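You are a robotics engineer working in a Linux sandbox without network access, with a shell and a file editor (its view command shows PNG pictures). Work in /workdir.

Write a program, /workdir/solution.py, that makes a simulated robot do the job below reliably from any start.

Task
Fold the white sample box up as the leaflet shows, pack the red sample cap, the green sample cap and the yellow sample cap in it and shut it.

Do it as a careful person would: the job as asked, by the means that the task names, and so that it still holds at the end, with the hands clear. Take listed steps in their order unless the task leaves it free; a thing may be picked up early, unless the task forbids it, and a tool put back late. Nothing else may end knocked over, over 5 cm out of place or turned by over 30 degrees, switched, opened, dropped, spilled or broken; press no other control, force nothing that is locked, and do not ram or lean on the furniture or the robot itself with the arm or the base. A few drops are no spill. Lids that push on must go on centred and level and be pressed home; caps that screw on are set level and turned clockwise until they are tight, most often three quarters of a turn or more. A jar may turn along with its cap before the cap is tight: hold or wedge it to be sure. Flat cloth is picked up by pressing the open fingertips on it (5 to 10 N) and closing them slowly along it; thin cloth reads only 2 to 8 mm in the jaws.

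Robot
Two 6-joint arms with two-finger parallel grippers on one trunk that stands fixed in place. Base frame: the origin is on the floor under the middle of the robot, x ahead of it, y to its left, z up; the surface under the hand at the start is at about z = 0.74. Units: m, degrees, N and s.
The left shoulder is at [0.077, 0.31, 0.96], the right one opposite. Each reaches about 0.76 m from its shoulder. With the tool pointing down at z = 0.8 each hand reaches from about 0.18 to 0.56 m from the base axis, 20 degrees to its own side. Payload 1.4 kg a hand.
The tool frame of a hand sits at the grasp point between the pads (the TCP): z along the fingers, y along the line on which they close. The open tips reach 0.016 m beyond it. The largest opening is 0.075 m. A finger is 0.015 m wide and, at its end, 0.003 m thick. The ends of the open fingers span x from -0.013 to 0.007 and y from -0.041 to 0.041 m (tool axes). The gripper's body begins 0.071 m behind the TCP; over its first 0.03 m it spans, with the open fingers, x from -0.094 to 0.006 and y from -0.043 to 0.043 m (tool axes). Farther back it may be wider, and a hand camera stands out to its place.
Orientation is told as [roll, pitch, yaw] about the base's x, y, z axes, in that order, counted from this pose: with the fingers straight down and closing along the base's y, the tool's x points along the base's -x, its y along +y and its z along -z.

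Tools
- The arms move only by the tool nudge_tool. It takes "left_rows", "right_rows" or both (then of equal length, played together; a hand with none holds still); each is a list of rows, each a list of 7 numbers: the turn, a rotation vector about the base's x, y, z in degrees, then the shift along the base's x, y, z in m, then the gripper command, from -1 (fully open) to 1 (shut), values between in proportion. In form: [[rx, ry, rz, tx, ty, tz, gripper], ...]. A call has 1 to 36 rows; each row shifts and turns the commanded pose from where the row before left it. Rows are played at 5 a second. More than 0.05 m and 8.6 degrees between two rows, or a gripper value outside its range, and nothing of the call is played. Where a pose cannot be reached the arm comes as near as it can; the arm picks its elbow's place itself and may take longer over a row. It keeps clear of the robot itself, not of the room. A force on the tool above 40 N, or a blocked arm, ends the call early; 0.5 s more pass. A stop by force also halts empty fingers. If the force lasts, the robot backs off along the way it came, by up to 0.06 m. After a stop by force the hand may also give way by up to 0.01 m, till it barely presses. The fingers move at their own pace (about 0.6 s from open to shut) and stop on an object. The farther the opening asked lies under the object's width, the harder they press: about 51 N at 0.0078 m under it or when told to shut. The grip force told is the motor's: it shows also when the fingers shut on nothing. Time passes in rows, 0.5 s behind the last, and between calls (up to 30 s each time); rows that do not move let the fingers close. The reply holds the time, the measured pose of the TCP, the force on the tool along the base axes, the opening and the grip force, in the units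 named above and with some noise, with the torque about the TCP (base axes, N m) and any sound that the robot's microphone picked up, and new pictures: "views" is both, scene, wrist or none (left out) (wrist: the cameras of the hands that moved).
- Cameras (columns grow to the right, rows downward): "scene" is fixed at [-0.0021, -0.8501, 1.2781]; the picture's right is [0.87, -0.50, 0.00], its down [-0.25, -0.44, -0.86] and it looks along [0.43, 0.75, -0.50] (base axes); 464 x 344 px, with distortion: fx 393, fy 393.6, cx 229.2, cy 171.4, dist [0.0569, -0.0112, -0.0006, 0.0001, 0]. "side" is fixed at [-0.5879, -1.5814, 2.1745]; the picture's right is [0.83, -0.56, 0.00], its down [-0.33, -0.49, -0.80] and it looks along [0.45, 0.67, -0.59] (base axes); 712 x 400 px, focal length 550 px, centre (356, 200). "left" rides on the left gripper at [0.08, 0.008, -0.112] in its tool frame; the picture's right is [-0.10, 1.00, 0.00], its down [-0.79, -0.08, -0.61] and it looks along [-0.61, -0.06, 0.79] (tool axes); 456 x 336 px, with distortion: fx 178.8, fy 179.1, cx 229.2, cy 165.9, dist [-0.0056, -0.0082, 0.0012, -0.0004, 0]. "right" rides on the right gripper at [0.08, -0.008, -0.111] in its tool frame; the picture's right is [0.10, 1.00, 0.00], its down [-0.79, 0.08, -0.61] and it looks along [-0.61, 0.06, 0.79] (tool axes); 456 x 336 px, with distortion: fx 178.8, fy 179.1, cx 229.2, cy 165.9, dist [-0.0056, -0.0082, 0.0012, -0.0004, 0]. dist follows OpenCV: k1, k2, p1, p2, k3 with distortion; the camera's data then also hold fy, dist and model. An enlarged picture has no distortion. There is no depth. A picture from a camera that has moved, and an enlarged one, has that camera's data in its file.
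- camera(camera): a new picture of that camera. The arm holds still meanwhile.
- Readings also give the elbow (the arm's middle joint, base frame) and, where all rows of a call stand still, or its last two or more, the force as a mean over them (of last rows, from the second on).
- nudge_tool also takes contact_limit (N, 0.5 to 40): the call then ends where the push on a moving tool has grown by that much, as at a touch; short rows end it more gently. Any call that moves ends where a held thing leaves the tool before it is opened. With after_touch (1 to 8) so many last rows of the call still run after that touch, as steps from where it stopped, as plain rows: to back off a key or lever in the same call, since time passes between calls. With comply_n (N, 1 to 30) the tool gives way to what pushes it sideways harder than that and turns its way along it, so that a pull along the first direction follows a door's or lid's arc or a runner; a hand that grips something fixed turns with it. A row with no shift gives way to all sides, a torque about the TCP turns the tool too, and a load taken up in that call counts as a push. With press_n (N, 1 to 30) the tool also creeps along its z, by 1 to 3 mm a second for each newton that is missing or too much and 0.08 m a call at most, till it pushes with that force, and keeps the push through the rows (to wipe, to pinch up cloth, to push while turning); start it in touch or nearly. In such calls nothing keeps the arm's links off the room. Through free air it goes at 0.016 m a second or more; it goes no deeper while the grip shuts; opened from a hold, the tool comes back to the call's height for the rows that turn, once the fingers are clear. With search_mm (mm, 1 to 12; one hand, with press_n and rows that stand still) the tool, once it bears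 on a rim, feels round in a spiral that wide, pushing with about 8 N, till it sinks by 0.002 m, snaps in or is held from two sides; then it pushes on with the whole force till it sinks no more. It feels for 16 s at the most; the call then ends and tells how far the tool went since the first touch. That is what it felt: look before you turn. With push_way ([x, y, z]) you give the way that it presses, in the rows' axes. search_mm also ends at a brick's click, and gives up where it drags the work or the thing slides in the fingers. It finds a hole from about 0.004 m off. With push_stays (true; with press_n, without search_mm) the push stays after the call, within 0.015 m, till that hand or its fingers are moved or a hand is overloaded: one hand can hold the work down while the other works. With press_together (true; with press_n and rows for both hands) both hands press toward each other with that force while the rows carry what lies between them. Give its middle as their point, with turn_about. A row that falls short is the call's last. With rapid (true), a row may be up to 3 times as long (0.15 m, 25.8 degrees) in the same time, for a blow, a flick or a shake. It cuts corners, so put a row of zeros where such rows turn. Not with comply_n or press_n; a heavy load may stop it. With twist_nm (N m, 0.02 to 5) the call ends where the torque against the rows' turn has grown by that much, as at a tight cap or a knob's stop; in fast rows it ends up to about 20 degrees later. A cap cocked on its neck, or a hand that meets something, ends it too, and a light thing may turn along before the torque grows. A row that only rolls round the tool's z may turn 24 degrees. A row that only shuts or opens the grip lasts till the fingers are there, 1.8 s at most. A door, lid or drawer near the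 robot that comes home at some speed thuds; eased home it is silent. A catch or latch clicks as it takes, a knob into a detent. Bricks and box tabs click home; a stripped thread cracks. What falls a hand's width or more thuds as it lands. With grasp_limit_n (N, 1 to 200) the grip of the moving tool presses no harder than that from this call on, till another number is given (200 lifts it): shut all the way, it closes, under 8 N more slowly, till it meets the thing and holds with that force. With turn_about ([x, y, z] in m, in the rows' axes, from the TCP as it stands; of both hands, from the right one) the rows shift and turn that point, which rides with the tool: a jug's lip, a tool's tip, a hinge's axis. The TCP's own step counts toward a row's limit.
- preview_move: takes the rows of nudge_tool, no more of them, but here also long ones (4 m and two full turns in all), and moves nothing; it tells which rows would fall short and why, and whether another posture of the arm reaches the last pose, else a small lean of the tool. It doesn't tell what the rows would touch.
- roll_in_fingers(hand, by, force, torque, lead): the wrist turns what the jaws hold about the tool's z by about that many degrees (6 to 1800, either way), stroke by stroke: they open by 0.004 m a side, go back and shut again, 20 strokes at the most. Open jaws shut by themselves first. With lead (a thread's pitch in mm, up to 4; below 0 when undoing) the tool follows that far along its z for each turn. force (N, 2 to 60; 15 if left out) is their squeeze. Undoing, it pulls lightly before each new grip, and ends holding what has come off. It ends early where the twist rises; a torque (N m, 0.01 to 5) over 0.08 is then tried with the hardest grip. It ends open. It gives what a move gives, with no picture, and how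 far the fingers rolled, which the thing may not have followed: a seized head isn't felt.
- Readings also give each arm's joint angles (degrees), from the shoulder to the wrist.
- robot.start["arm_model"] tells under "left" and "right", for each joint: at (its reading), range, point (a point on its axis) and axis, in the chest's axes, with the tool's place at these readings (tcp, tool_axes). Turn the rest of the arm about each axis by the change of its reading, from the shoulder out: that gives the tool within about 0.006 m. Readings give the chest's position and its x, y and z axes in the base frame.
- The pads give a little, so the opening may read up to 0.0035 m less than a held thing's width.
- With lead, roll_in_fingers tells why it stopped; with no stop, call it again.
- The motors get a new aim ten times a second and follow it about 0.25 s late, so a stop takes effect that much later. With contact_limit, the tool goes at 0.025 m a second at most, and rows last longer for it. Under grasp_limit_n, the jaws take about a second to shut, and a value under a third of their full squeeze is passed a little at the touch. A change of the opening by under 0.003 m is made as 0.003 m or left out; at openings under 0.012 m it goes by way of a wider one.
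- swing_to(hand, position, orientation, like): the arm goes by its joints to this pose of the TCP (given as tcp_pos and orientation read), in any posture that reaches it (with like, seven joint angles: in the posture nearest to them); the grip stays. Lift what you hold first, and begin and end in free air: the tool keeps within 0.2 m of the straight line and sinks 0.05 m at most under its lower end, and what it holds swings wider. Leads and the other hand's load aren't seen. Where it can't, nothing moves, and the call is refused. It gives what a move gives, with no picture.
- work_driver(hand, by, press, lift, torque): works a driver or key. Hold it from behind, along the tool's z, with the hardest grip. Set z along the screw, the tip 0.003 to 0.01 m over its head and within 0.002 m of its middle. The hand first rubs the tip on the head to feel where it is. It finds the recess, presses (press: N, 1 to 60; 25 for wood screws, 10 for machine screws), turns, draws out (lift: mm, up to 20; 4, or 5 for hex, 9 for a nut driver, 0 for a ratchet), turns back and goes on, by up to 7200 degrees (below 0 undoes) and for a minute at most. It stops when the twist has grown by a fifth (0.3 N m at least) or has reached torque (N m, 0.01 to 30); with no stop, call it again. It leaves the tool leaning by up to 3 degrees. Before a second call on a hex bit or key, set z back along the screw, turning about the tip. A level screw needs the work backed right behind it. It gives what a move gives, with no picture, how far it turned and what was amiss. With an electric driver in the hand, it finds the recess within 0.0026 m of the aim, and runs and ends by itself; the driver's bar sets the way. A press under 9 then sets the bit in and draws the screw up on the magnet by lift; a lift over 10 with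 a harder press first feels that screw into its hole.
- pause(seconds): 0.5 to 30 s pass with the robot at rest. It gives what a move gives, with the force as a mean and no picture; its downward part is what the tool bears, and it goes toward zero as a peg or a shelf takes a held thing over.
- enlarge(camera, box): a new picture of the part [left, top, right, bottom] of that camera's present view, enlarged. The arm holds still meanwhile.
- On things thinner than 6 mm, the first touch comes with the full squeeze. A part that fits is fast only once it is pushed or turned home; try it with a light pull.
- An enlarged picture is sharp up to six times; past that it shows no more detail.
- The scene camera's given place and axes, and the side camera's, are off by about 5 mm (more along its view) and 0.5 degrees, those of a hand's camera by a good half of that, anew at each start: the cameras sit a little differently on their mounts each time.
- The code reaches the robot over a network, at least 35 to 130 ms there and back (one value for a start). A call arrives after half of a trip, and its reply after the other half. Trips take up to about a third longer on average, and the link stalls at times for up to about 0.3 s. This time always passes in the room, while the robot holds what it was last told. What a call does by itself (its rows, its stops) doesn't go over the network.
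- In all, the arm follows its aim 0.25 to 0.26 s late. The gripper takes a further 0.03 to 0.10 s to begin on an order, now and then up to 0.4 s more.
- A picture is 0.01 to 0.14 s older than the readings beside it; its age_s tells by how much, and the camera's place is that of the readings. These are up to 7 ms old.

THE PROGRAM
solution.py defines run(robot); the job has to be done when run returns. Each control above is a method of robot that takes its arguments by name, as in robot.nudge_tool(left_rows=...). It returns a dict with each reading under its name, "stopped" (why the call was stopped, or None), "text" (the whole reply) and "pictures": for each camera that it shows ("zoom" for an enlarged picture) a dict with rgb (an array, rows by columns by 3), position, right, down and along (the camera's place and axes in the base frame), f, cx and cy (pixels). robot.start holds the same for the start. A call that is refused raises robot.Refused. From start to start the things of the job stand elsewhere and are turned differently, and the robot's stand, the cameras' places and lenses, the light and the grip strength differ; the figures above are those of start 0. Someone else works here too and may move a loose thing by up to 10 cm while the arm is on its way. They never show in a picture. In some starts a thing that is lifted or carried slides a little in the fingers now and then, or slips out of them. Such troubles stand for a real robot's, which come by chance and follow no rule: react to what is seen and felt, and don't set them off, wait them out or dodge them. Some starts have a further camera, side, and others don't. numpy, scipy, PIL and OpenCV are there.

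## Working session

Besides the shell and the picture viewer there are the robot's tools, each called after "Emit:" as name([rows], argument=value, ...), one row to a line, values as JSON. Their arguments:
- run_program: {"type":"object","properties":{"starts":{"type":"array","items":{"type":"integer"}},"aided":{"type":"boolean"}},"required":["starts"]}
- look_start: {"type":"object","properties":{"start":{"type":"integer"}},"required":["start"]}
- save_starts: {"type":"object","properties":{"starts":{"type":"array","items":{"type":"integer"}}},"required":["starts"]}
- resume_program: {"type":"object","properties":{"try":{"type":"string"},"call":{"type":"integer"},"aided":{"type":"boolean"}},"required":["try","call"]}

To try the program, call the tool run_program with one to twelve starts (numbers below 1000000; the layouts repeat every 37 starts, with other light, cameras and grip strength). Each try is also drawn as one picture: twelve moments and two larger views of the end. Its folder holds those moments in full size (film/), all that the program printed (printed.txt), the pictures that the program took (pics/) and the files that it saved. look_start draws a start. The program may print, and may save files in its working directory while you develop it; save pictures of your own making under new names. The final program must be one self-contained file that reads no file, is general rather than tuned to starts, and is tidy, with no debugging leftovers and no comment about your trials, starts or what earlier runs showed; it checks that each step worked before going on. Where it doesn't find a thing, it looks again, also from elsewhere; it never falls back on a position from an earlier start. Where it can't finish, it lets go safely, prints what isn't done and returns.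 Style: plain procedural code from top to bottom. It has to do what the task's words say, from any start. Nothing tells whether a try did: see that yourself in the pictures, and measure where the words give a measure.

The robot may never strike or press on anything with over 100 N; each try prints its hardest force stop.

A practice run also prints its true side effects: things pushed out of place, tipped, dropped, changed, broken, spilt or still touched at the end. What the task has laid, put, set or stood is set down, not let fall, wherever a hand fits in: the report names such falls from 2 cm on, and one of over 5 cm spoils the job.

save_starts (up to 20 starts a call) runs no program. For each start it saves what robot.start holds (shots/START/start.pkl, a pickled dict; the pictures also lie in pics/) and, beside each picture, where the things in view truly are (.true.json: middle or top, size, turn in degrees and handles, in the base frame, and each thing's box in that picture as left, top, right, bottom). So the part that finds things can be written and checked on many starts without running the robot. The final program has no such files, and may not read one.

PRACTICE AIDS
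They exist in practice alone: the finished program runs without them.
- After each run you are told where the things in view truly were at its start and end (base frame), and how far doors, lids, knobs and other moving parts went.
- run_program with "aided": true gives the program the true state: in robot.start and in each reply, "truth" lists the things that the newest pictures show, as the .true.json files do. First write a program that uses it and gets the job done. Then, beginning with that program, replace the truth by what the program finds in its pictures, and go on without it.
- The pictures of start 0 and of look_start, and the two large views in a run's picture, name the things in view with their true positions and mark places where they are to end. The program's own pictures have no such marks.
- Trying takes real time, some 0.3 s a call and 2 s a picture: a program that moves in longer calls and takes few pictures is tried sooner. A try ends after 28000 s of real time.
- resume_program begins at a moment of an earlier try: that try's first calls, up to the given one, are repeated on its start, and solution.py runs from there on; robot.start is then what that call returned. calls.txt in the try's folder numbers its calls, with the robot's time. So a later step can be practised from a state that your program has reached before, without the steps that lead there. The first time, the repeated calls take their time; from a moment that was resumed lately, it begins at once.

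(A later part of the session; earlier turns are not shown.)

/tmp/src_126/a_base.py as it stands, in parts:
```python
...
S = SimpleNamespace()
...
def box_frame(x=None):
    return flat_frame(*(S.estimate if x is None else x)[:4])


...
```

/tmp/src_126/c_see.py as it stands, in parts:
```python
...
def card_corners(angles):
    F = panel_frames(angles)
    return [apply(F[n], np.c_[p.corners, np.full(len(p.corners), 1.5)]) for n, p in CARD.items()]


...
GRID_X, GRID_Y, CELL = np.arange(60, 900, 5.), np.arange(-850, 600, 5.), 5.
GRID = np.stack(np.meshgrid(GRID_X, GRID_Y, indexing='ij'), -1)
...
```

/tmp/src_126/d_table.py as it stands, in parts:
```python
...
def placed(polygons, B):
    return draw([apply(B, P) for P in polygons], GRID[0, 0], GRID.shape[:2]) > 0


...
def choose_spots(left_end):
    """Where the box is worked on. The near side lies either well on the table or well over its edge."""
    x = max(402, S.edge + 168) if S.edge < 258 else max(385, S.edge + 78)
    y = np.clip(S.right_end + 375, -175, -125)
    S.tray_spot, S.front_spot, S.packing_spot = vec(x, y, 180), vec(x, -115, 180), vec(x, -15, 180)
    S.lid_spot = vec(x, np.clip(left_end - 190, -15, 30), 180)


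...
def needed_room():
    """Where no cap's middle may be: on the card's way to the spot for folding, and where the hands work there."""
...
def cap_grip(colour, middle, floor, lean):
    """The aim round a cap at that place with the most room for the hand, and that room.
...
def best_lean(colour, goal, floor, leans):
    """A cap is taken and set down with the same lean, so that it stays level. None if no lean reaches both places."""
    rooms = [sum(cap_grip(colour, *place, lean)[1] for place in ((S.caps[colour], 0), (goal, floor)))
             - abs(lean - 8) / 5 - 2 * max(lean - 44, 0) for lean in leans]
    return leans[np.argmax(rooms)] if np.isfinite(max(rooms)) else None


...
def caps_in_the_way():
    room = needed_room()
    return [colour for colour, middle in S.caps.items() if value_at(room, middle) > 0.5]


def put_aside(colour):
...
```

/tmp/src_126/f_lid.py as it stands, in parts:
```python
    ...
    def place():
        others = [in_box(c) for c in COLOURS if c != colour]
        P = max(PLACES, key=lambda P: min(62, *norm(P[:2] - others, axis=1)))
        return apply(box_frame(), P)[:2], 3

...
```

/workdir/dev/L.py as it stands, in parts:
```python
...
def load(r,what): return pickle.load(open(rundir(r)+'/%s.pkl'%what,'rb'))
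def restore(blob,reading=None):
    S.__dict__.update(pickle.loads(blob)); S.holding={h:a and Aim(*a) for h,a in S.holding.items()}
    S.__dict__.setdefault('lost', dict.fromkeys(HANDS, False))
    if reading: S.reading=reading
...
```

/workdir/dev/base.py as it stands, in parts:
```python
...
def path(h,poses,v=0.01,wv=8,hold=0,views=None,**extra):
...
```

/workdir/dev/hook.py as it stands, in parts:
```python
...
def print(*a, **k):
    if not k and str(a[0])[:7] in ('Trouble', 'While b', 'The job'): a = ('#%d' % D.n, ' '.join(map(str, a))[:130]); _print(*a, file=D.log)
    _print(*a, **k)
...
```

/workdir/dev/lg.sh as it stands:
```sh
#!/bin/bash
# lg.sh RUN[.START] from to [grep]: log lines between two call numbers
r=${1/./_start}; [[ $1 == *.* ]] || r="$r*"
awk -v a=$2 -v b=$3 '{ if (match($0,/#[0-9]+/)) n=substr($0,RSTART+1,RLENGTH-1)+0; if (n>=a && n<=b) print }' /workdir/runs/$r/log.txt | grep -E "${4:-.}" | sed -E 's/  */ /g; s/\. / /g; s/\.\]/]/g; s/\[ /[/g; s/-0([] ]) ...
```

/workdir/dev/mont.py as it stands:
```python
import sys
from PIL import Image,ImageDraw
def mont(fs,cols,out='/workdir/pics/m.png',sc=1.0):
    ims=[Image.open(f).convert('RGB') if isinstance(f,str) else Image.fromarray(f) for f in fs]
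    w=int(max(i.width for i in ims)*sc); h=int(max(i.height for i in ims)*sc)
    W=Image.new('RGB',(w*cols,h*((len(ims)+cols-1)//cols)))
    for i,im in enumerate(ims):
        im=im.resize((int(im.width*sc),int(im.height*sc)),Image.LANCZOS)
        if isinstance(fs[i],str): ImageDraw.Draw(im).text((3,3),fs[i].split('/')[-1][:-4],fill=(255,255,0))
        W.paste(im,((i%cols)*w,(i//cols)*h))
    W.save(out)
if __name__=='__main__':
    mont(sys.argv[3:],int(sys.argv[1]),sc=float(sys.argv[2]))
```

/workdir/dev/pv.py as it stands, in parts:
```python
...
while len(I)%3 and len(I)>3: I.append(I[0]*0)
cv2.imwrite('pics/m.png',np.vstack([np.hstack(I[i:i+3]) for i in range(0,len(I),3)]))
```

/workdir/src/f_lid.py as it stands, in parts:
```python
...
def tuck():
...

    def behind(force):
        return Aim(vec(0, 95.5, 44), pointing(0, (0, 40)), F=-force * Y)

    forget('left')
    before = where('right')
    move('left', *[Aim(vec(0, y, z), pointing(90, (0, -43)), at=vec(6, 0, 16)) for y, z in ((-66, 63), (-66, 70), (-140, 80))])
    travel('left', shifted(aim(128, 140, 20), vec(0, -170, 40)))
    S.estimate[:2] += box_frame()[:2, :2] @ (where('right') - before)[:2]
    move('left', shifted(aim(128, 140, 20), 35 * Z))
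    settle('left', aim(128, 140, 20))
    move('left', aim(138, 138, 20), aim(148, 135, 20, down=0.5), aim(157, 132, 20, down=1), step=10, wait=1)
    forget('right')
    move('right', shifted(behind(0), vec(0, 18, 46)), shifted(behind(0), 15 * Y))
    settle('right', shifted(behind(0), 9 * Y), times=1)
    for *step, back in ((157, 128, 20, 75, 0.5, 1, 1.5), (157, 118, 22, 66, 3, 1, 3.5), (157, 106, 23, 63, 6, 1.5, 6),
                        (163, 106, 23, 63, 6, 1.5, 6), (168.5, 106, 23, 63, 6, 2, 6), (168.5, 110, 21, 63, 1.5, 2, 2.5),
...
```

View /workdir/runs/126_start28/film.png

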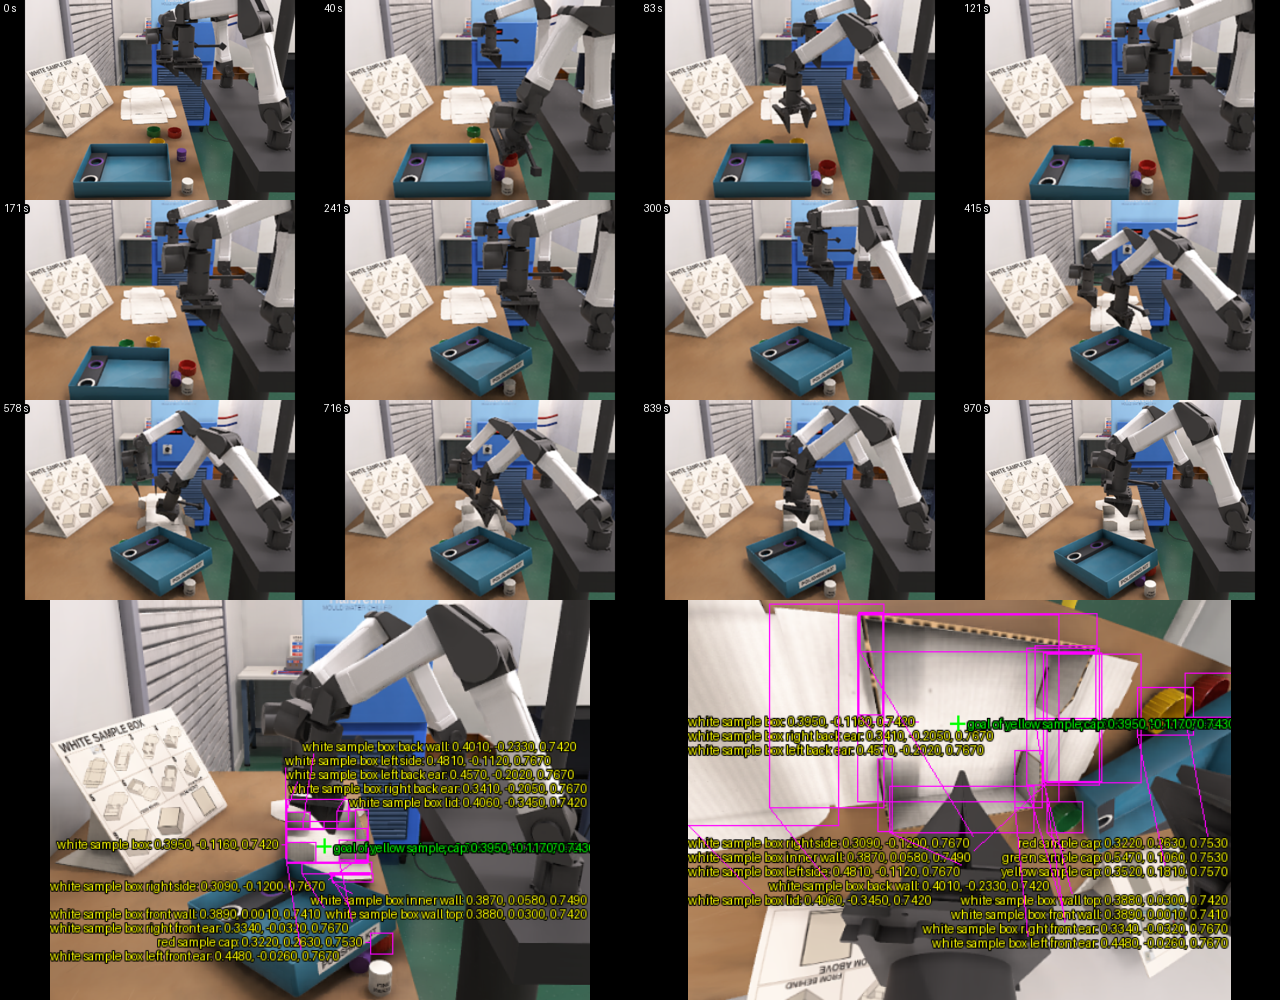

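```bash
cd /workdir; cat dev/L.py | head -40; cat > dev/q1.py <<'E'
import pickle,sys,numpy as np
np.set_printoptions(suppress=True,linewidth=200,precision=1)
R=pickle.load(open('/workdir/runs/%s/rows.pkl'%sys.argv[1],'rb'))
for n,name,st,kw,r,est,ang,sent in R:
    if str(n) in sys.argv[2:]:
        print(n,name,st,r.get('stopped'))
        for h in ('left','right'):
            if h+'_rows' in kw:
                A=np.array(kw[h+'_rows']); print(h,len(A),'sum',A[:,:3].sum(0),A[:,3:6].sum(0)*1000, 'tcp',np.array(r[h+'_tcp_pos'])*1000,r[h+'_orientation'],'q',r[h+'_joint angles'])
                if len(sys.argv)<5: print(np.c_[A[:,:3],np.cumsum(A[:,3:6],0)*1000])
E
python3 dev/q1.py 126_start28 59 60 135 136;  python3 dev/q1.py 126_start28 61; python3 dev/q1.py 126_start28 135; head -c 1500 dev/lay.py
```

```text
"""offline access to the program and to a run's records"""
import sys,glob,pickle,types,os
os.chdir('/workdir')
exec(''.join(open(f).read() for f in sorted(glob.glob('/workdir/src/*.py'))))
np.set_printoptions(suppress=True,linewidth=220)
def rundir(r): return sorted(glob.glob("/workdir/runs/%s"%(r.replace(".","_start") if "." in r else r+"*")))[0]
def load(r,what): return pickle.load(open(rundir(r)+'/%s.pkl'%what,'rb'))
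def restore(blob,reading=None):
    S.__dict__.update(pickle.loads(blob)); S.holding={h:a and Aim(*a) for h,a in S.holding.items()}
    S.__dict__.setdefault('lost', dict.fromkeys(HANDS, False))
    if reading: S.reading=reading
def _chain(a,b,r,n): return [(*(np.array(a,float)+(np.array(b,float)-a)*t),r) for t in np.linspace(0,1,n)]
_BODY=np.array([(x,y,-75,13) for x in(-84,-58,-32,-6) for y in(-31,0,31)]+_chain((-44,0,-112),(-44,0,-175),29,4)+_chain((0,0,-150),(60,0,-131),9,4)+[(90,0,-121,19)],float)
_FINGER=np.array([(0,1.6,13,3),(0,2,4,4),(-10,2,4,4),(1,3,-9,5),(-22,3,-9,5),(1,6,-24,6),(-18,6,-24,6),(-36,6,-24,6),(-4,13,-50,11),(-30,13,-50,11),(-52,13,-48,11),(-72,13,-56,10),(-88,13,-60,8)],float)
def spheres(h,q,w):
    T,pts,axs=forward(h,q)
    F=_FINGER+[0,w/2,0,0]; H=np.vstack([F,F*[1,-1,1,1],_BODY]); H=np.c_[apply(T,H[:,:3]),H[:,3]]
    out=(pts[4]-pts[5])@axs[4]; o=axs[4]*np.sign(out); c=pts[4]-o*abs(out)
    wrist=[(*(c+o*40),36),(*(c+o*66),36),(*c,30),(*pts[3],36),(*((pts[3]+c+o*70)/2),28)]
    A=np.vstack([H,wrist,_chain(pts[2],pts[3],33,8)[:-1],_chain(pts[1],pts[2],36,8)])
    return A,['finger']*26+['rail']*12+['motor']*4+['cam']*5+['wrist']*5+['fore']*7+['upper']*8
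def arm_gap(ql,wl,qr,wr):
    A,na=spheres('left',ql,wl); B,nb=spheres('right',qr,wr)
    G=norm(A[:,None,:3]-B[None,:,:3],axis=2)-A[:,None,3]-B[None,:,3]; i,j=np.unravel_index(G.argmin(),G.shape)
    return '%4.0f %s/%s'%(G.min(),na[i],nb[j])
59 nudge_tool clear_caps/put_aside/move_cap/take_cap None
left 7 sum [-0. -0. -0.] [0. 0. 0.] tcp [420.  105.3 760.9] [0.6, -7.5, -59.6] q [30.2, 45.6, 0.0, 91.9, 35.7, 86.9, -29.3]
60 nudge_tool clear_caps/put_aside/move_cap None
left 3 sum [ 0.1 -0.  -0.1] [ 0.   0.5 38.5] tcp [418.9 106.4 795.8] [0.4, -7.2, -59.6] q [30.1, 41.6, 0.0, 89.9, 42.0, 86.9, -29.3]
135 nudge_tool clear_caps/put_aside/move_cap/bring_cap/travel None
left 15 sum [  0.9  -0.4 -54.6] [-129.2  240.7    3.1] tcp [359.4 220.4 820.3] [13.2, -24.2, -101.9] q [9.8, 9.1, 0.0, 134.9, 22.5, 66.0, -86.3]
136 nudge_tool clear_caps/put_aside/move_cap/bring_cap/travel None
left 16 sum [22.  23.9 64.9] [  76.3 -133.1  -17.7] tcp [381.4 172.9 798.7] [-10.9, 25.1, -18.4] q [16.8, 61.2, 0.0, 64.0, 80.1, 79.7, -1.4]
61 nudge_tool clear_caps/put_aside/move_cap/bring_cap/travel stopped in row 11 (left hand): the arm was blocked (hand on something outside); the commanded pose is now the measured one
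left 13 sum [ 0.7  0.3 21.2] [-127.7  294.8    1.5] tcp [378.6 205.3 861.3] [-15.6, -48.1, -49.2] q [-0.4, 9.6, 0.0, 130.8, 17.7, 43.9, -47.3]
[[   0.     0.    -0.     0.     0.     0. ]
 [   0.1    0.     2.1  -12.5   30.     0.2]
 [   0.1    0.     2.1  -25.1   59.9    0.3]
 [   0.1    0.     2.1  -37.8   89.7    0.5]
 [   0.1    0.     2.1  -50.6  119.4    0.7]
 [   0.1    0.     2.1  -63.4  148.9    0.8]
 [   0.1    0.     2.1  -76.2  178.3    1. ]
 [   0.     0.     2.1  -89.1  207.6    1.1]
 [   0.     0.     2.1 -102.   236.8    1.2]
 [   0.     0.     2.1 -114.9  265.8    1.4]
 [   0.     0.     2.1 -127.7  294.8    1.5]
 [  -0.     0.     0.  -127.7  294.8    1.5]
 [   0.    -0.    -0.  -127.7  294.8    1.5]]
135 nudge_tool clear_caps/put_aside/move_cap/bring_cap/travel None
left 15 sum [  0.9  -0.4 -54.6] [-129.2  240.7    3.1] tcp [359.4 220.4 820.3] [13.2, -24.2, -101.9] q [9.8, 9.1, 0.0, 134.9, 22.5, 66.0, -86.3]
[[   0.     0.    -0.     0.     0.     0. ]
 [   0.    -0.1   -4.6  -11.7   21.1    0.2]
 [   0.    -0.1   -4.6  -23.1   42.1    0.4]
 [   0.    -0.1   -4.6  -34.3   63.     0.6]
 [   0.1   -0.1   -4.6  -45.4   83.6    0.8]
 [   0.1   -0.    -4.6  -56.3  104.1    1.1]
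 [   0.1   -0.    -4.6  -67.   124.3    1.3]
 [   0.1   -0.    -4.6  -77.6  144.3    1.6]
 [   0.1   -0.    -4.6  -88.   164.1    1.9]
 [   0.1   -0.    -4.6  -98.4  183.6    2.2]
 [   0.1    0.    -4.6 -108.7  202.9    2.5]
 [   0.1    0.    -4.5 -119.   221.9    2.8]
 [   0.1    0.    -4.5 -129.2  240.7    3.1]
 [  -0.    -0.     0.  -129.2  240.7    3.1]
 [  -0.    -0.    -0.  -129.2  240.7    3.1]]
import json,glob,numpy as np
def layout(s):
    T={}
    for f in glob.glob('/workdir/shots/%d/pics/*.true.json'%s):
        d=json.load(open(f)); d=d if isinstance(d,list) else d.get('things',d)
        for t in d: T[t['name']]=t
    return T
if __name__=='__main__':
    L=[]
    for s in range(37):
        T=layout(s); c=lambda n:np.array(T[n].get('centre',T[n].get('top')))*1000 if n in T else np.full(3,np.nan)
        b=c('white sample box'); j=c('purple paste jar'); lf=c('box leaflet')
        L.append((j[0]-45,s,'%2d xe %3.0f jar y %3.0f teal %4.0f,%3.0f box %3.0f,%4.0f,%3.0f,%3.0f leaf %3.0f,%4.0f,%4.0f caps %s'%(s,j[0]-45,j[1],*c('teal box')[:2],b[0],b[1],b[2],T['white sample box']['yaw']%360,lf[0],lf[1],T.get('box leaflet',{}).get('yaw',np.nan),' '.join('%3.0f,%3.0f'%tuple(c(k+' sample cap')[:2]) for k in('red','green','yellow')))))
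    for l in sorted(L,key=lambda l:(np.nan_to_num(l[0]),l[1])): print(l[2])
    print(layout(0)['teal box'],layout(2).get('box leaflet'),layout(0)['red sample cap'])
```

```bash
cd /workdir; python3 dev/lay.py | cut -c1-250; head -c 1800 dev/dry.py
```

```text
21 xe nan jar y nan teal  nan,nan box 387,-109,741,157 leaf nan, nan, nan caps 366,214 536,247 267,183
34 xe nan jar y nan teal  nan,nan box 333,-141,741,148 leaf nan, nan, nan caps 284,113 428,134 525,158
 2 xe 190 jar y 345 teal  420,430 box 409,-180,741,172 leaf nan, nan, nan caps 278,177 496,147 381,129
 3 xe 190 jar y 245 teal  420,330 box 489,-146,741,171 leaf nan, nan, nan caps 236,162 401,129 273,-37
13 xe 190 jar y 345 teal  nan,nan box 402, -93,741,143 leaf nan, nan, nan caps 258,242 485,190 389,146
29 xe 190 jar y 295 teal  420,380 box 423,-169,741,165 leaf nan, nan, nan caps 275, 55 334,193 473,215
10 xe 240 jar y 245 teal  nan,nan box 423,-248,741,152 leaf nan, nan, nan caps 329, 58 379,154 273,165
12 xe 240 jar y 245 teal  nan,nan box 426,-192,741,223 leaf nan, nan, nan caps 420, 98 300,155 579, 24
14 xe 240 jar y 195 teal  470,280 box 401,-302,741,148 leaf nan, nan, nan caps 294, 35 428, 95 552, 28
17 xe 240 jar y 345 teal  nan,nan box 388,-146,741,220 leaf nan, nan, nan caps 334,160 474,127 603,252
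22 xe 240 jar y 395 teal  nan,nan box 482, -58,741,166 leaf nan, nan, nan caps 333,226 448,228 553,286
32 xe 240 jar y 345 teal  nan,nan box 466,-157,741,158 leaf nan, nan, nan caps 562,135 410,253 426,158
35 xe 240 jar y 395 teal  nan,nan box 414,-102,741,145 leaf nan, nan, nan caps 363,186 370,312 470,255
36 xe 240 jar y 245 teal  nan,nan box 478,-236,741,358 leaf nan, nan, nan caps 297, 85 612,143 439,152
 0 xe 290 jar y 295 teal  nan,nan box 533,-187,741,173 leaf nan, nan, nan caps 353,183 356,  6 591,193
 1 xe 290 jar y 295 teal  nan,nan box 505,-209,741,160 leaf nan, nan, nan caps 322,-41 330,138 649,199
 5 xe 290 jar y 245 teal  520,330 box 454,-226,741,193 leaf nan, nan, nan caps 333, 23 535,130 464, 35
 6 xe 290 jar y 395 teal  520,480 box 514,  64,741,163 leaf nan, nan, nan caps 373,306 319,205 622,302
 7 xe 290 jar y 295 teal  nan,nan box 467,-203,741,168 leaf nan, nan, nan caps 470,183 382,127 646,131
 8 xe 290 jar y 245 teal  520,330 box 467,-224,741,171 leaf nan, nan, nan caps 521, 21 680, 39 361,164
15 xe 290 jar y 245 teal  nan,nan box 492,-201,741,164 leaf nan, nan, nan caps 361, 20 482, 72 343,161
18 xe 290 jar y 395 teal  nan,nan box 415, -91,741,166 leaf nan, nan, nan caps 341,253 492,227 651,242
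19 xe 290 jar y 295 teal  nan,nan box 452,-128,741,153 leaf nan, nan, nan caps 640,115 501,206 533,103
20 xe 290 jar y 295 teal  nan,nan box 460,-249,741,219 leaf nan, nan, nan caps 368, 49 586,139 554, 35
24 xe 290 jar y 345 teal  nan,nan box 524,-148,741,176 leaf nan, nan, nan caps 371,122 516,146 677, 97
26 xe 290 jar y 295 teal  520,380 box 449,-278,741,201 leaf nan, nan, nan caps 521,199 481, 20 613,172
28 xe 290 jar y 195 teal  nan,nan box 467,-303,741,186 leaf nan, nan, nan caps 346, 13 433,  3 419,108
33 xe 290 jar y 245 teal  nan,nan box 501,-213,741,156 leaf nan, nan, nan caps 474, 54 395,148 655, 39
 4 xe 340 jar y 395 teal  nan,nan box 506,-145,741,178 leaf nan, nan, nan caps 403,203 742,218 594,281
 9 xe 340 jar y 345 teal  nan,nan box 493,-125,741,214 leaf nan, nan, nan caps 397,161 533,175 643,245
11 xe 340 jar y 345 teal  570,430 box 484,-158,741,203 leaf nan, nan, nan caps 483,157 437,251 593,143
16 xe 340 jar y 295 teal  570,380 box 478,-183,741,148 leaf nan, nan, nan caps 429,175 590,108 749,170
23 xe 340 jar y 295 teal  nan,nan box 497,-176,741,153 leaf nan, nan, nan caps 403,202 451,106 601, 68
25 xe 340 jar y 345 teal  nan,nan box 494,-191,741,182 leaf nan, nan, nan caps 388,130 632, 87 674,183
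27 xe 340 jar y 245 teal  nan,nan box 545,-194,741,133 leaf nan, nan, nan caps 453, 35 491,138 618, 61
30 xe 340 jar y 345 teal  nan,nan box 482,-157,741,159 leaf nan, nan, nan caps 473,244 411,124 624,192
31 xe 340 jar y 345 teal  nan,nan box 502,-161,741,212 leaf nan, nan, nan caps 453,248 516,120 652,169
"""dry.py [edge ...] [only=regex]: gaps and joint margins of every op, without the simulator"""
exec(open('/workdir/dev/L.py').read())
import traceback,re,collections
WANT={}; REC=collections.OrderedDict(); NOW={}; WIDTH={}
_command=command
def command(h,a):
    T,w=_command(h,a); WANT[T.tobytes()]=wanted_pose(a); return T,w
def stack(): return '/'.join(f.name for f in traceback.extract_stack()[1:] if f.name in globals() and f.name not in('stack','play','move','settle','trace','achieve','do_job','note'))
def read_pose(h): return NOW[h]
def read_joints(h): return inverse(h,NOW[h])[0]
def opening(h):
    s=stack(); w=S.sent[h][1]
    return w if w>0 else 62 if 'crease' in s and not S.holding[h] else 9 if 'carry' in s else 57 if 'move_cap' in s or 'take_cap' in s else 3 if 'lift_lid' in s else 0
def slab(A): return (norm(np.maximum(np.maximum([-999,-420,790]-A[:,:3],A[:,:3]-[150,420,860]),0),axis=1)-A[:,3]).min()
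def note(key,v,txt=''):
    d=REC.setdefault((TAG[0],stack()),{})
    if key not in d or v<d[key][0]: d[key]=(v,txt)
def play(goals,step=20,turn=8,wait=0,**o):
    C={h:steps_to(h,G,30,12) for h,G in goals.items()}; sent=dict(S.sent); Wp={}
    for h,G in goals.items():
        out=[]; last=NOW[h]; lc=sent[h][0]
        for T,w in G:
            S.sent[h]=lc,w; n=len(steps_to(h,[(T,w)],30,12)); Wn=WANT.get(T.tobytes(),T); out+=[part_way(last,Wn,i/n) for i in range(1,n+1)]; last=Wn; lc=T
        Wp[h]=out
    S.sent=sent
    for i in range(max(map(len,C.values()))):
        for h in C: j=min(i,len(C[h])-1); S.sent[h]=C[h][j]; NOW[h]=Wp[h][j]
        if not re.search(ONLY,TAG[0]): continue
        Q={}
        for kind,T in(('c',{h:S.sent[h][0] for h in HANDS}),('m',NOW)):
            q={h:inverse(h,T[h]) for h in HANDS}; w={h:max(S.sent[h][1],0) for h in HANDS}
   Traceback (most recent call last):
  File "/workdir/dev/lay.py", line 15, in <module>
    print(layout(0)['teal box'],layout(2).get('box leaflet'),layout(0)['red sample cap'])
          ~~~~~~~~~^^^^^^^^^^^^
KeyError: 'teal box'
```

```bash
cd /workdir; cat > dev/am.py <<'E'
"""am.py [layouts]: the places to which caps are put aside, drawn from the saved surveys"""
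exec(open('/workdir/dev/L.py').read())
def survey_of(s):
    for d in sorted(glob.glob('/workdir/runs/*_start*'),reverse=True):
        if int(d.split('start')[-1])%37!=s or not os.path.exists(d+'/ck.pkl'): continue
        try: k=pickle.load(open(d+'/ck.pkl','rb'))
        except Exception: continue
        if 1 in k and 'estimate' in pickle.loads(k[1]['S']):
            restore(k[1]['S'],k[1]['reading']); S.bare=k[1]['bare']; S.clicked=False
            things = ~S.bare & (np.abs(GRID[..., 0] - S.edge - 160) < 145) & (GRID[..., 1] > 100)
            things = cv2.morphologyEx(things.astype(np.uint8), cv2.MORPH_OPEN, np.ones((5, 5), np.uint8))
            choose_spots(GRID_Y[things.any(0).argmax()])
            return d
def px(P): return (int((600-P[1])/CELL*2), int((900-P[0])/CELL*2))
if __name__=='__main__':
  tiles=[]
  for s in map(int,sys.argv[1:]) if sys.argv[1:] else range(37):
    d=survey_of(s)
    if not d: print(s,'none'); continue
    img=np.zeros(GRID.shape[:2]+(3,),np.uint8); img[S.bare]=(60,110,150); img[needed_room()]+=np.array((60,40,0),np.uint8)
    img[placed(card_corners(S.angle),box_frame())]=235
    img=cv2.resize(img[::-1,::-1],None,fx=2,fy=2,interpolation=cv2.INTER_NEAREST); out=[]
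    col=dict(red=(0,0,255),green=(0,200,0),yellow=(0,230,230))
    for c,m in S.caps.items(): cv2.circle(img,px(m),12,col[c],1)
    def move_cap(colour,place,height,leans,into_box=False):
        goal=place()[0]; lean=best_lean(colour,goal,0,leans)
        if lean is None: out.append(colour[0]+' unreachable %s'%goal); return False
        height=height(S.caps[colour],goal) if callable(height) else height
        rooms=[cap_grip(colour,p,0,lean)[1] for p in (S.caps[colour],goal)]
        out.append('%s(%d,%d>%d,%d l%d h%d r%d,%d)'%(colour[0],*S.caps[colour],*goal,lean,height,*rooms))
        cv2.line(img,px(S.caps[colour]),px(goal),col[colour],1); cv2.circle(img,px(goal),12,col[colour],-1); S.caps[colour]=goal; return True
    try:
        for _ in range(4):
            if caps_in_the_way(): put_aside(caps_in_the_way()[0])
    except (Failed,Mishap) as e: out.append(str(e))
    print(s,'e%d'%S.edge,'y%d'%S.front_spot[1],*out); cv2.putText(img,str(s),(5,45),0,.7,(255,255,255),2); tiles.append(img[20:290,:330])
  while len(tiles)%4: tiles.append(tiles[0]*0)
  cv2.imwrite('pics/m.png',np.vstack([np.hstack(tiles[i:i+4]) for i in range(0,len(tiles),4)]))
E
python3 dev/am.py 28 14 27 3 5 8 10 12 15 33 36 20
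```

```text
28 e267 y-115 r(339,4>325,265 l37 h40 r22,16) g(424,-9>530,100 l13 h40 r22,18) y(416,93>295,390 l7 h40 r20,-2)
14 e228 y-115 r(323,50>325,160 l7 h40 r22,22) g(470,115>445,160 l-8 h40 r19,15) y(532,21>545,105 l19 h40 r21,22)
27 e328 y-115 r(437,37>385,160 l7 h40 r22,22) g(475,135>475,160 l7 h40 r22,19) y(606,54>550,105 l31 h40 r22,22)
3 e195 y-115 g(398,129>400,160 l7 h40 r22,20) y(274,-37>315,160 l0 h40 r22,20)
5 e278 y-115 r(342,16>345,160 l7 h40 r22,20) y(465,12>455,160 l7 h40 r22,17)
8 e289 y-115 r(528,16>525,155 l19 h40 r22,18)
10 e239 y-115 r(328,62>470,160 l7 h40 r22,20)
12 e228 y-115 r(406,91>405,160 l7 h40 r22,19) y(574,35>490,160 l44 h40 r21,17)
15 e289 y-115 r(348,16>410,160 l7 h40 r22,22) g(464,78>500,160 l7 h40 r22,20)
33 e306 y-115 r(483,57>495,160 l7 h40 r22,20)
36 e233 y-115 r(290,89>300,175 l7 h40 r21,18) y(430,155>430,180 l0 h40 r22,18)
20 e185 y-115 r(384,59>385,160 l7 h40 r18,22) y(505,32>505,160 l19 h40 r22,22)
```

View /workdir/pics/m.png

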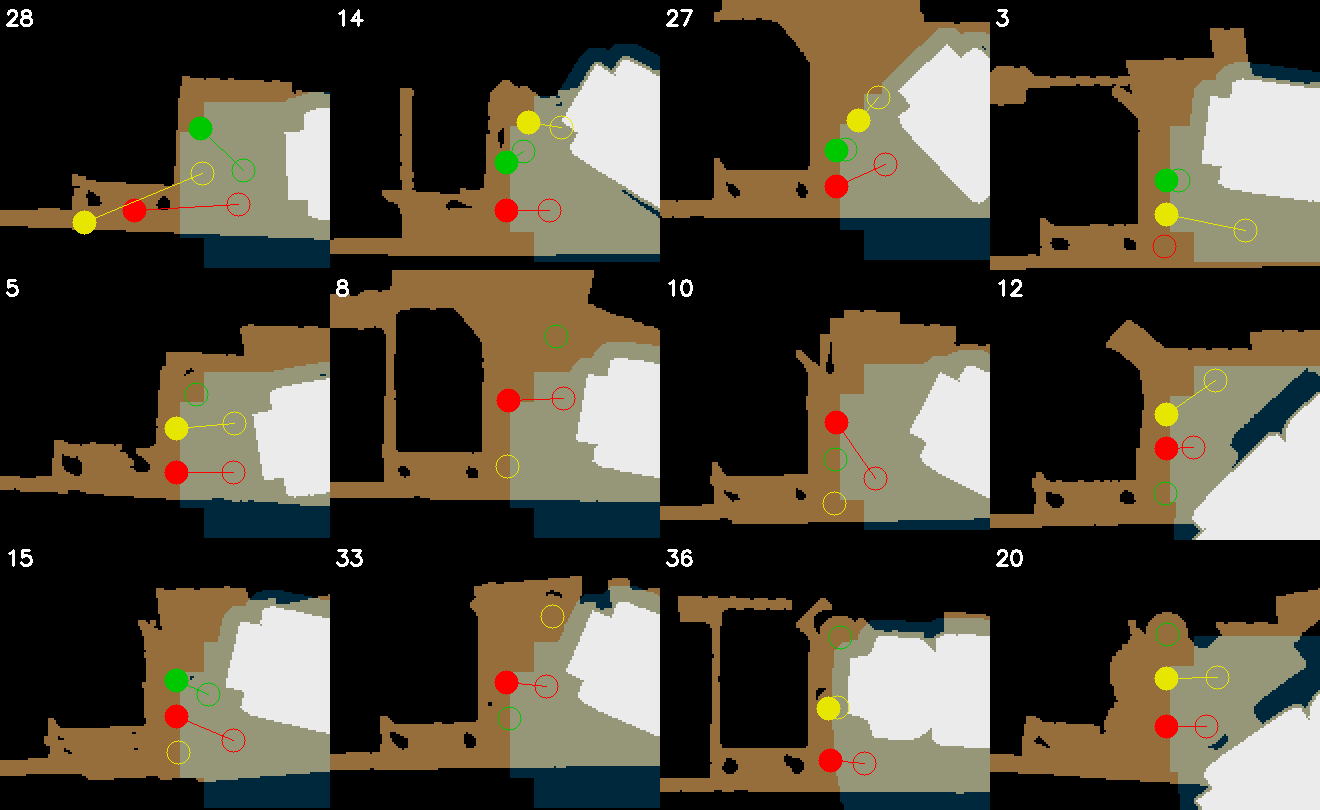

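```bash
cd /workdir; grep -h "^edge" runs/11[04]_start*/log.txt runs/126_start*/log.txt | cut -c1-100 | sed -E 's/ +/ /g; s/\. / /g' ; W=135 dev/lg.sh 126.34 51 200 "drag [lr]|drag/look|Trouble|====" | awk 'NR%1==0' | grep -E "SEE|Trouble" | cut -c1-110
```

```text
edge 329 right -530 [ 406.8 -155 180 ] [406.8 30 180 ] box 482,-148,207 (484,-158,203) {'red
edge 228 right -640 [ 402 -175 180.] [402 25 180.] box 242,-105,225 (426,-192,223) {'red': [40
edge 290 right -635 [ 385 -175 180.] [385 30 180.] box 518,-179,167 (492,-201,164) {'red': [34
edge 228 right -550 [ 402 -175 180.] [402 30 180.] box 272,-54,218 (388,-146,220) {'red': [334
edge 190 right -545 [ 402 -170 180.] [402 30 180.] box 413,-175,173 (409,-180,172) {'red': [27
edge 278 right -655 [ 385 -175 180.] [385 10 180.] box 437,-245,190 (454,-226,193) {'red': [34
edge 267 right -525 [ 385 -150 180.] [385 30 180.] box 507,46,160 (514,64,163) {'red': [392.0,
edge 329 right -555 [ 406.8 -175 180 ] [406.8 30 180 ] box 484,-132,213 (493,-125,214) {'red
edge 290 right -495 [ 385 -125 180.] [385 30 180.] box 412,-93,165 (415,-91,166) {'red': [340.
edge 284 right -585 [ 385 -175 180.] [385 30 180.] box 452,-115,156 (452,-128,153) {'red': [62
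edge 185 right -445 [ 402 -125 180.] [402 -15 180.] box 241,-131,215 (460,-249,219) {'red': [38
edge 170 right -500 [ 402 -125 180.] [402 30 180.] box 372,-109,157 (387,-109,157) {'red': [34
edge 239 right -495 [ 407.2 -125 180 ] [407.2 30 180 ] box 484,-53,166 (482,-58,166) {'red':
edge 323 right -585 [ 401.2 -175 180 ] [401.2 30 180 ] box 499,-164,155 (497,-176,153) {'red
edge 346 right -550 [ 423.6 -175 180 ] [423.6 30 180 ] box 499,-193,181 (494,-191,182) {'red
edge 278 right -605 [ 385 -175 180.] [385 30 180.] box 435,-275,202 (449,-278,201) {'red': [50
edge 329 right -650 [ 406.8 -175 180 ] [406.8 30 180 ] box 533,-194,133 (545,-194,133) {'red
edge 267 right -715 [ 385 -175 180.] [385 -15 180.] box 442,-318,183 (467,-303,186) {'red': [33
edge 180 right -590 [ 402 -175 180.] [402 30 180.] box 419,-161,167 (423,-169,165) {'red': [26
edge 334 right -545 [ 412.4 -170 180 ] [412.4 30 180 ] box 486,-155,159 (482,-157,159) {'red
edge 340 right -550 [ 418 -175 180.] [418 30 180.] box 502,-172,209 (502,-161,212) {'red': [46
edge 228 right -530 [ 402 -155 180.] [402 30 180.] box 464,-137,161 (466,-157,158) {'red': [54
edge 190 right -600 [ 402 -175 180.] [402 30 180.] box 334,-143,148 (333,-141,148) {'red': [28
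edge 228 right -505 [ 402 -130 180.] [402 30 180.] box 404,-110,143 (414,-102,145) {'red': [35
#70 SEE r drag/look/glance ok 55/1.00 box 336,-196,155 (330,-156,155)
#89 SEE r drag/look/glance ok 54/0.98 box 344,-189,159 (337,-164,158)
#108 SEE r drag/look/glance ok 60/0.94 box 356,-180,163 (351,-167,163)
#108 Trouble before the card lies where it is folded: the box did not get to its place
#143 SEE r drag/look/glance ok 97/1.00 box 363,-181,166 (360,-167,166)
#162 SEE r drag/look/glance ok 100/1.00 box 369,-176,169 (367,-169,168)
#181 SEE r drag/look/glance ok 112/1.00 box 378,-173,172 (375,-172,171)
#181 Trouble before the card lies where it is folded: the box did not get to its place
```

```bash
cd /workdir; W=130 dev/lg.sh 126.34 814 880 "push_over|hold|inspect|drag|carry" | sed -E 's/fold_wing\///; s/ rs=.* rlw/ rlw/' | head -60
```

```text
#814 SEE l inspect/look/glance ok 177/0.89 box 399,30,179 (399,30,179) rs=90 ls=90 rfe=90 rbe=95 lfe=90 lbe=95 fw=90 wt=82 iw=97 r
#830 SEE r crease/pinch/inspect/look/glance ok 184/0.98 box 402,32,180 (400,30,180) rs=90 ls=90 rfe=90 rbe=95 lfe=90 lbe=95 fw=90 
#844 SEE r crease/pinch/inspect/look/glance ok 177/0.96 box 401,33,178 (399,30,178) rs=90 ls=90 rfe=90 rbe=95 lfe=90 lbe=95 fw=90 
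 #845 side_hand/hold/travel l [30 173 76] w0 F[-1 1 0]
#847 SEE l side_hand/hold/look/glance ok 320/0.94 box 399,30,178 (399,30,178) rs=90 ls=90 rfe=90 rbe=94 lfe=90 lbe=96 fw=90 wt=82 
 #848 side_hand/hold l [30 173 14] w0 F[0 0 1]
 #849 side_hand/hold l [32 170 4] w0 F[0 -2 3]
 #850 side_hand/hold l [32 167 1] w0 F[0 -1 13]
 #851 push_over/travel r [-94 275 81] w74 F[-1 0 -1]
#853 SEE r push_over/look/glance ok 216/0.90 box 399,31,178 (399,30,178) rs=90 ls=90 rfe=90 rbe=94 lfe=90 lbe=96 fw=90 wt=82 iw=97
 #854 push_over l [32 168 1] w0 F[0 -1 13] r [-94 275 25] w74 F[1 0 -1]
 #855 push_over/settle l [32 168 1] w0 F[0 -1 13] r [-91 275 11] w74 F[1 0 0]
 #856 push_over/settle l [33 168 1] w0 F[1 -1 14] r [-93 276 9] w74 F[1 0 0]
 #857 push_over l [32 168 1] w0 F[1 0 12] r [-94 276 7] w74 F[0 -1 2]
 #858 push_over l [30 167 0] w0 F[3 -2 19] r [-84 274 7] w75 F[-3 0 3]
 #859 push_over l [34 170 0] w0 F[3 1 16] r [-69 282 25] w75 F[-6 1 -3]
 #860 push_over/trace l [33 169 0] w0 F[3 -1 16] r [-66 281 29] w75 F[-5 2 -1]
 #861 push_over/trace l [32 168 0] w0 F[2 -2 16] r [-52 280 39] w75 F[-6 2 0]
 #862 push_over/trace l [32 168 0] w0 F[4 -3 20] r [-33 276 41] w75 F[-4 2 1]
 #863 push_over/trace l [32 168 0] w0 F[3 -2 17] r [-30 276 39] w75 F[-4 3 2]
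 #864 push_over/trace l [33 168 0] w0 F[3 -1 18] r [-27 275 35] w75 F[-4 1 4]
 #865 push_over/trace l [33 168 0] w0 F[2 -2 17] r [-27 275 31] w75 F[-4 2 4]
 #866 push_over/trace l [33 169 0] w0 F[1 -1 15] r [-31 275 24] w75 F[-5 1 3]
 #867 push_over l [33 168 0] w0 F[0 -2 14] r [-36 275 16] w75 F[-6 0 1]
 #869 push_over l [35 169 0] w0 F[-1 -1 15] r [-60 277 90] w74 F[0 0 0]
#871 SEE r inspect/look/glance ok 154/0.83 box 412,24,173 (409,24,174) rs=90 ls=90 rfe=90 rbe=94 lfe=90 lbe=96 fw=90 wt=82 iw=97 r
 #872 push_over/travel r [-75 276 85] w74 F[0 0 0]
#874 SEE r push_over/look/glance ok 165/0.90 box 412,24,173 (409,24,174) rs=90 ls=90 rfe=90 rbe=94 lfe=90 lbe=96 fw=90 wt=82 iw=97
 #875 push_over l [34 168 0] w0 F[1 0 14] r [-74 275 55] w74 F[2 0 0]
 #876 push_over/settle l [34 168 0] w0 F[1 -1 14] r [-72 276 33] w74 F[-1 0 0]
 #877 push_over/settle l [34 168 0] w0 F[1 0 14] r [-72 276 31] w74 F[1 -1 -1]
 #878 push_over l [34 168 0] w0 F[0 0 14] r [-71 276 28] w74 F[0 1 0]
 #879 push_over l [32 166 0] w0 F[4 -2 19] r [-48 278 26] w75 F[-3 0 0]
 #880 push_over l [34 168 0] w0 F[4 -2 20] r [-46 278 28] w75 F[-2 0 -1]
```

```bash
cd /workdir; W=300 dev/lg.sh 126.34 880 976 "push_over/trace|push_over l|inspect|lag" | sed -E 's/fold_wing\///; s/ rs=.* rlw/ rlw/; s/push_over\/trace //; s/l \[.*\] r / /' | head -34;  cat dev/ov.py | head -20
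```

```text
 #880 push_over  [-46 278 28] w75 F[-2 0 -1]
 #881  [-44 277 27] w75 F[-2 2 0]
 lag r [-11.2 -0.9 8.1] aim [-93 276 29]
 #882  [-42 275 36] w75 F[-2 1 -1]
 lag r [-4.1 1.2 4.5] aim [-83 276 34]
 #883  [-34 275 39] w75 F[-4 1 -2]
 lag r [-5.5 1 2.9] aim [-77 276 36]
 #884  [-33 275 39] w75 F[-5 0 0]
 lag r [1.3 0.8 0.5] aim [-69 276 34]
 #885  [-31 275 36] w75 F[-3 2 0]
 lag r [6.9 1.1 -2.2] aim [-62 276 30]
 #886  [-31 275 33] w75 F[-3 -1 2]
 lag r [13.3 1.6 -5.2] aim [-56 276 24]
 #887  [-33 275 27] w75 F[-4 1 3]
 lag r [20.5 2.3 -7.1] aim [-52 276 17]
 #888 push_over  [-38 275 19] w75 F[-5 0 3]
 #890 push_over  [-60 278 90] w74 F[1 -1 -1]
#892 SEE r inspect/look/glance ok 154/0.90 box 413,21,172 (416,20,171) rlw=95 llw=59
 lag l [0.4 0.2 -1.4] aim [0 -88 70]
 lag l [2.2 2.1 0.9] aim [0 -88 30]
 lag l [1.9 0.9 1 ] aim [0 -88 30]
 #917 push_over  [-74 276 55] w74 F[0 0 1]
 lag r [-2.8 -1.3 -1.6] aim [-111 276 27]
 lag r [-1.5 1 2.1] aim [-111 276 27]
 #920 push_over  [-71 276 28] w74 F[1 -1 0]
 #921 push_over  [-48 277 25] w75 F[-3 0 1]
 #922 push_over  [-46 276 27] w75 F[-3 0 -1]
 #923  [-45 276 27] w75 F[-3 0 -2]
 lag r [-10.7 0.2 8.9] aim [-93 276 29]
 #924  [-42 275 35] w75 F[-4 1 -2]
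 lag r [-3.3 1.2 5.1] aim [-83 276 34]
 #925  [-34 274 39] w75 F[-5 0 -1]
 lag r [-5.7 1.9 2.7] aim [-77 276 36]
 #926  [-33 275 38] w75 F[-5 0 -1]
"""ov.py RUN n...: the views of these calls with the outline that the program expected after its fit (green hit, red miss)"""
exec(open('/workdir/dev/L.py').read())
from mont import mont
def rgb_of(p): return p if 'rgb' in p else dict(p,rgb=cv2.imdecode(p['png'],1))
def prepare(v):
    restore(v['S'],v['reading']); S.mounts_seen={h:[0]*9 for h in HANDS}; return make_view(v['h'],rgb_of(v['picture']))
def drawn(view,v,sc=2):
    im=cv2.resize(rgb_of(v['picture'])['rgb'],None,fx=sc,fy=sc,interpolation=cv2.INTER_CUBIC)
    o=outline(view,inv(box_frame())@camera_pose(view),S.angle); r,clear=find_edges(view,o,np.full(len(o.P),1.3))
    for u,ok in zip(o.U,(clear>0.15)&(np.abs(r)<2.2*o.noise)): cv2.circle(im,tuple(((u+.5)*sc-.5).round().astype(int).tolist()),1,(0,255,0) if ok else (255,0,0),-1)
    cv2.putText(im,str(v['n']),(5,22),0,.7,(255,255,0),2); return im
if __name__=='__main__':
    out=[]
    for n in sys.argv[1:]:
        if '.' in n or n[0]=='0' or n[0]=='r': V=load(n.lstrip('r'),'views'); continue
        v=[v for v in V if v['n']==int(n)][0]; view=prepare(v); print(n,absorb(view),list(S.unknown)); out.append(drawn(view,v))
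    mont(out,2 if len(out)>1 else 1,sc=1 if len(out)<2 else 0.7)
```

```bash
cd /workdir; for r in 110.12 110.17 114.20; do W=140 dev/lg.sh $r 0 24 "SEE|edge"; done
```

```text
#0 SEE r survey/survey/find_box NO 14/0.11 box 400,0,180 (426,-192,223)
#0 SEE l survey/survey/find_box ok 226/0.95 box 242,-105,225 (426,-192,223)
#0 SEE r survey/survey/find_box NO 56/0.23 box 242,-105,225 (426,-192,223)
#3 SEE l survey/survey/find_box NO 42/0.22 box 242,-105,225 (426,-192,223)
#6 SEE r survey/survey/find_box NO 57/0.23 box 242,-105,225 (426,-192,223)
#9 SEE r survey/survey/find_box NO 70/0.31 box 242,-105,225 (426,-192,223)
#12 SEE l survey/survey/find_box NO 18/0.09 box 242,-105,225 (426,-192,223)
edge 228 right -640 [402 -175 180] [402 25 180] box 242,-105,225 (426,-192,223) {'red': [406.0, 92.0], 'green': [291.0, 160.0], 'yellow': [5
#0 SEE r survey/survey/find_box NO 58/0.43 box 400,0,180 (388,-146,220)
#0 SEE l survey/survey/find_box ok 208/1.00 box 272,-54,218 (388,-146,220)
#0 SEE r survey/survey/find_box NO 94/0.34 box 272,-54,218 (388,-146,220)
#3 SEE l survey/survey/find_box NO 64/0.34 box 272,-54,218 (388,-146,220)
#6 SEE r survey/survey/find_box NO 92/0.33 box 272,-54,218 (388,-146,220)
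#9 SEE r survey/survey/find_box NO 74/0.29 box 272,-54,218 (388,-146,220)
#12 SEE l survey/survey/find_box NO 67/0.27 box 272,-54,218 (388,-146,220)
edge 228 right -550 [402 -175 180] [402 30 180] box 272,-54,218 (388,-146,220) {'red': [334.0, 159.0], 'green': [491.0, 161.0], 'yellow': [6
#0 SEE r survey/survey/find_box NO 39/0.56 box 400,0,180 (460,-249,219)
#0 SEE l survey/survey/find_box ok 122/0.93 box 241,-131,215 (460,-249,219)
#0 SEE r survey/survey/find_box NO 50/0.24 box 241,-131,215 (460,-249,219)
#3 SEE l survey/survey/find_box NO 36/0.23 box 241,-131,215 (460,-249,219)
#6 SEE r survey/survey/find_box NO 11/0.06 box 241,-131,215 (460,-249,219)
#9 SEE r survey/survey/find_box NO 21/0.10 box 241,-131,215 (460,-249,219)
#12 SEE l survey/survey/find_box NO 12/0.07 box 241,-131,215 (460,-249,219)
edge 185 right -445 [402 -125 180] [402 -15 180] box 241,-131,215 (460,-249,219) {'red': [385.0, 60.0], 'green': [615.0, 155.0], 'yellow': [
```

```bash
cd /workdir; for s in 29 30 31 32 35; do echo "== $s"; awk '/==== step 19/,/==== step 20/' runs/126_start$s/log.txt | grep -E "push_over(/trace)? l|SEE r (fold_wing/)?(inspect|push_over)" | sed -E 's/  */ /g; s/\. / /g; s/\.\]/]/g; s/\[ /[/g; s/-0([] ])/0\1/g; s/ rs=.* rlw/ rlw/; s/#[0-9]+ fold_wing\/push_over(\/trace)? l \[.*\] r //; s/ w7[45]//; s/#[0-9]+ SEE r [a-z_\/]+ ok [0-9.\/]+ box//' | tr '\n' ' ' | cut -c1-600; echo; done
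```

```text
== 29
 398,30,178 (406,22,178) rlw=95 llw=13  [-98 275 30] F[0 1 0]  [-93 276 7] F[0 0 3]  [-84 276 7] F[-4 0 3]  [-69 281 26] F[-4 1 -2]  [-65 280 29] F[-5 2 -1]  [-49 280 39] F[-4 1 0]  [-37 279 41] F[-5 2 2]  [-31 278 39] F[-3 3 1]  [-23 278 36] F[-5 2 3]  [-15 277 29] F[-2 1 3]  [-10 277 22] F[-3 1 3]  [-8 278 14] F[-2 -1 4]  [-63 276 93] F[-2 0 -1]  398,27,177 (411,19,176) rlw=95 llw=96 

== 30
 410,30,179 (409,29,179) rlw=95 llw=10  [-99 275 26] F[-2 0 0]  [-93 276 7] F[0 0 4]  [-86 276 7] F[-6 -2 4]  [-72 281 24] F[-7 2 -3]  [-68 282 28] F[-6 3 -1]  [-54 281 39] F[-6 2 0]  [-30 277 41] F[-4 2 0]  [-24 277 39] F[-4 3 2]  [-17 277 34] F[-4 2 3]  [-13 277 29] F[-3 3 3]  [-9 277 23] F[0 2 4]  [-7 277 14] F[1 0 7]  [-65 274 91] F[0 1 0]  417,25,176 (415,26,176) rlw=95 llw=96 

== 31
 419,28,180 (410,39,182) rlw=96 llw=12  [-98 276 27] F[-1 -1 0]  [-95 277 8] F[0 0 3]  [-84 277 8] F[-4 -1 2]  [-71 281 25] F[-6 1 -2]  [-68 280 29] F[-6 1 -2]  [-51 280 40] F[-4 3 0]  [-39 278 42] F[-5 3 1]  [-28 276 38] F[-5 1 3]  [-18 276 33] F[-4 1 3]  [-12 276 26] F[-3 2 3]  [-11 276 20] F[-2 1 3]  [-10 278 14] F[-1 -1 8]  [-63 276 91] F[0 0 0]  420,27,179 (414,37,180) rlw=96 llw=97 

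== 32
 397,28,180 (406,13,178) rlw=93 llw=10  [-99 278 28] F[-1 0 0]  [-94 276 7] F[0 1 4]  [-85 276 7] F[-5 0 4]  [-71 283 25] F[-5 2 -2]  [-69 283 28] F[-5 2 -2]  [-55 282 38] F[-5 2 1]  [-36 279 41] F[-5 2 0]  [-23 277 38] F[-4 3 1]  [-15 277 32] F[-3 2 2]  [-12 276 28] F[-3 2 3]  [-9 277 22] F[-1 2 4]  [-9 278 14] F[-1 0 5]  [-62 278 93] F[1 0 -1]  403,23,178 (410,10,176) rlw=93 llw=95 

== 35
 394,32,176 (396,40,177) rlw=96 llw=10  [-98 275 26] F[-1 0 0]  [-95 275 7] F[-1 -1 5]  [-85 275 7] F[-5 -1 3]  [-71 280 25] F[-5 2 -2]  [-67 280 29] F[-6 2 -3]  [-55 280 39] F[-5 2 0]  [-35 276 42] F[-4 2 2]  [-23 276 39] F[-4 3 2]  [-17 275 35] F[-5 2 2]  [-13 276 29] F[-2 2 4]  [-10 276 24] F[-2 0 4]  [-7 277 16] F[-1 0 4]  [-64 274 94] F[1 0 -1]  394,28,174 (402,37,175) rlw=96 llw=94 
```

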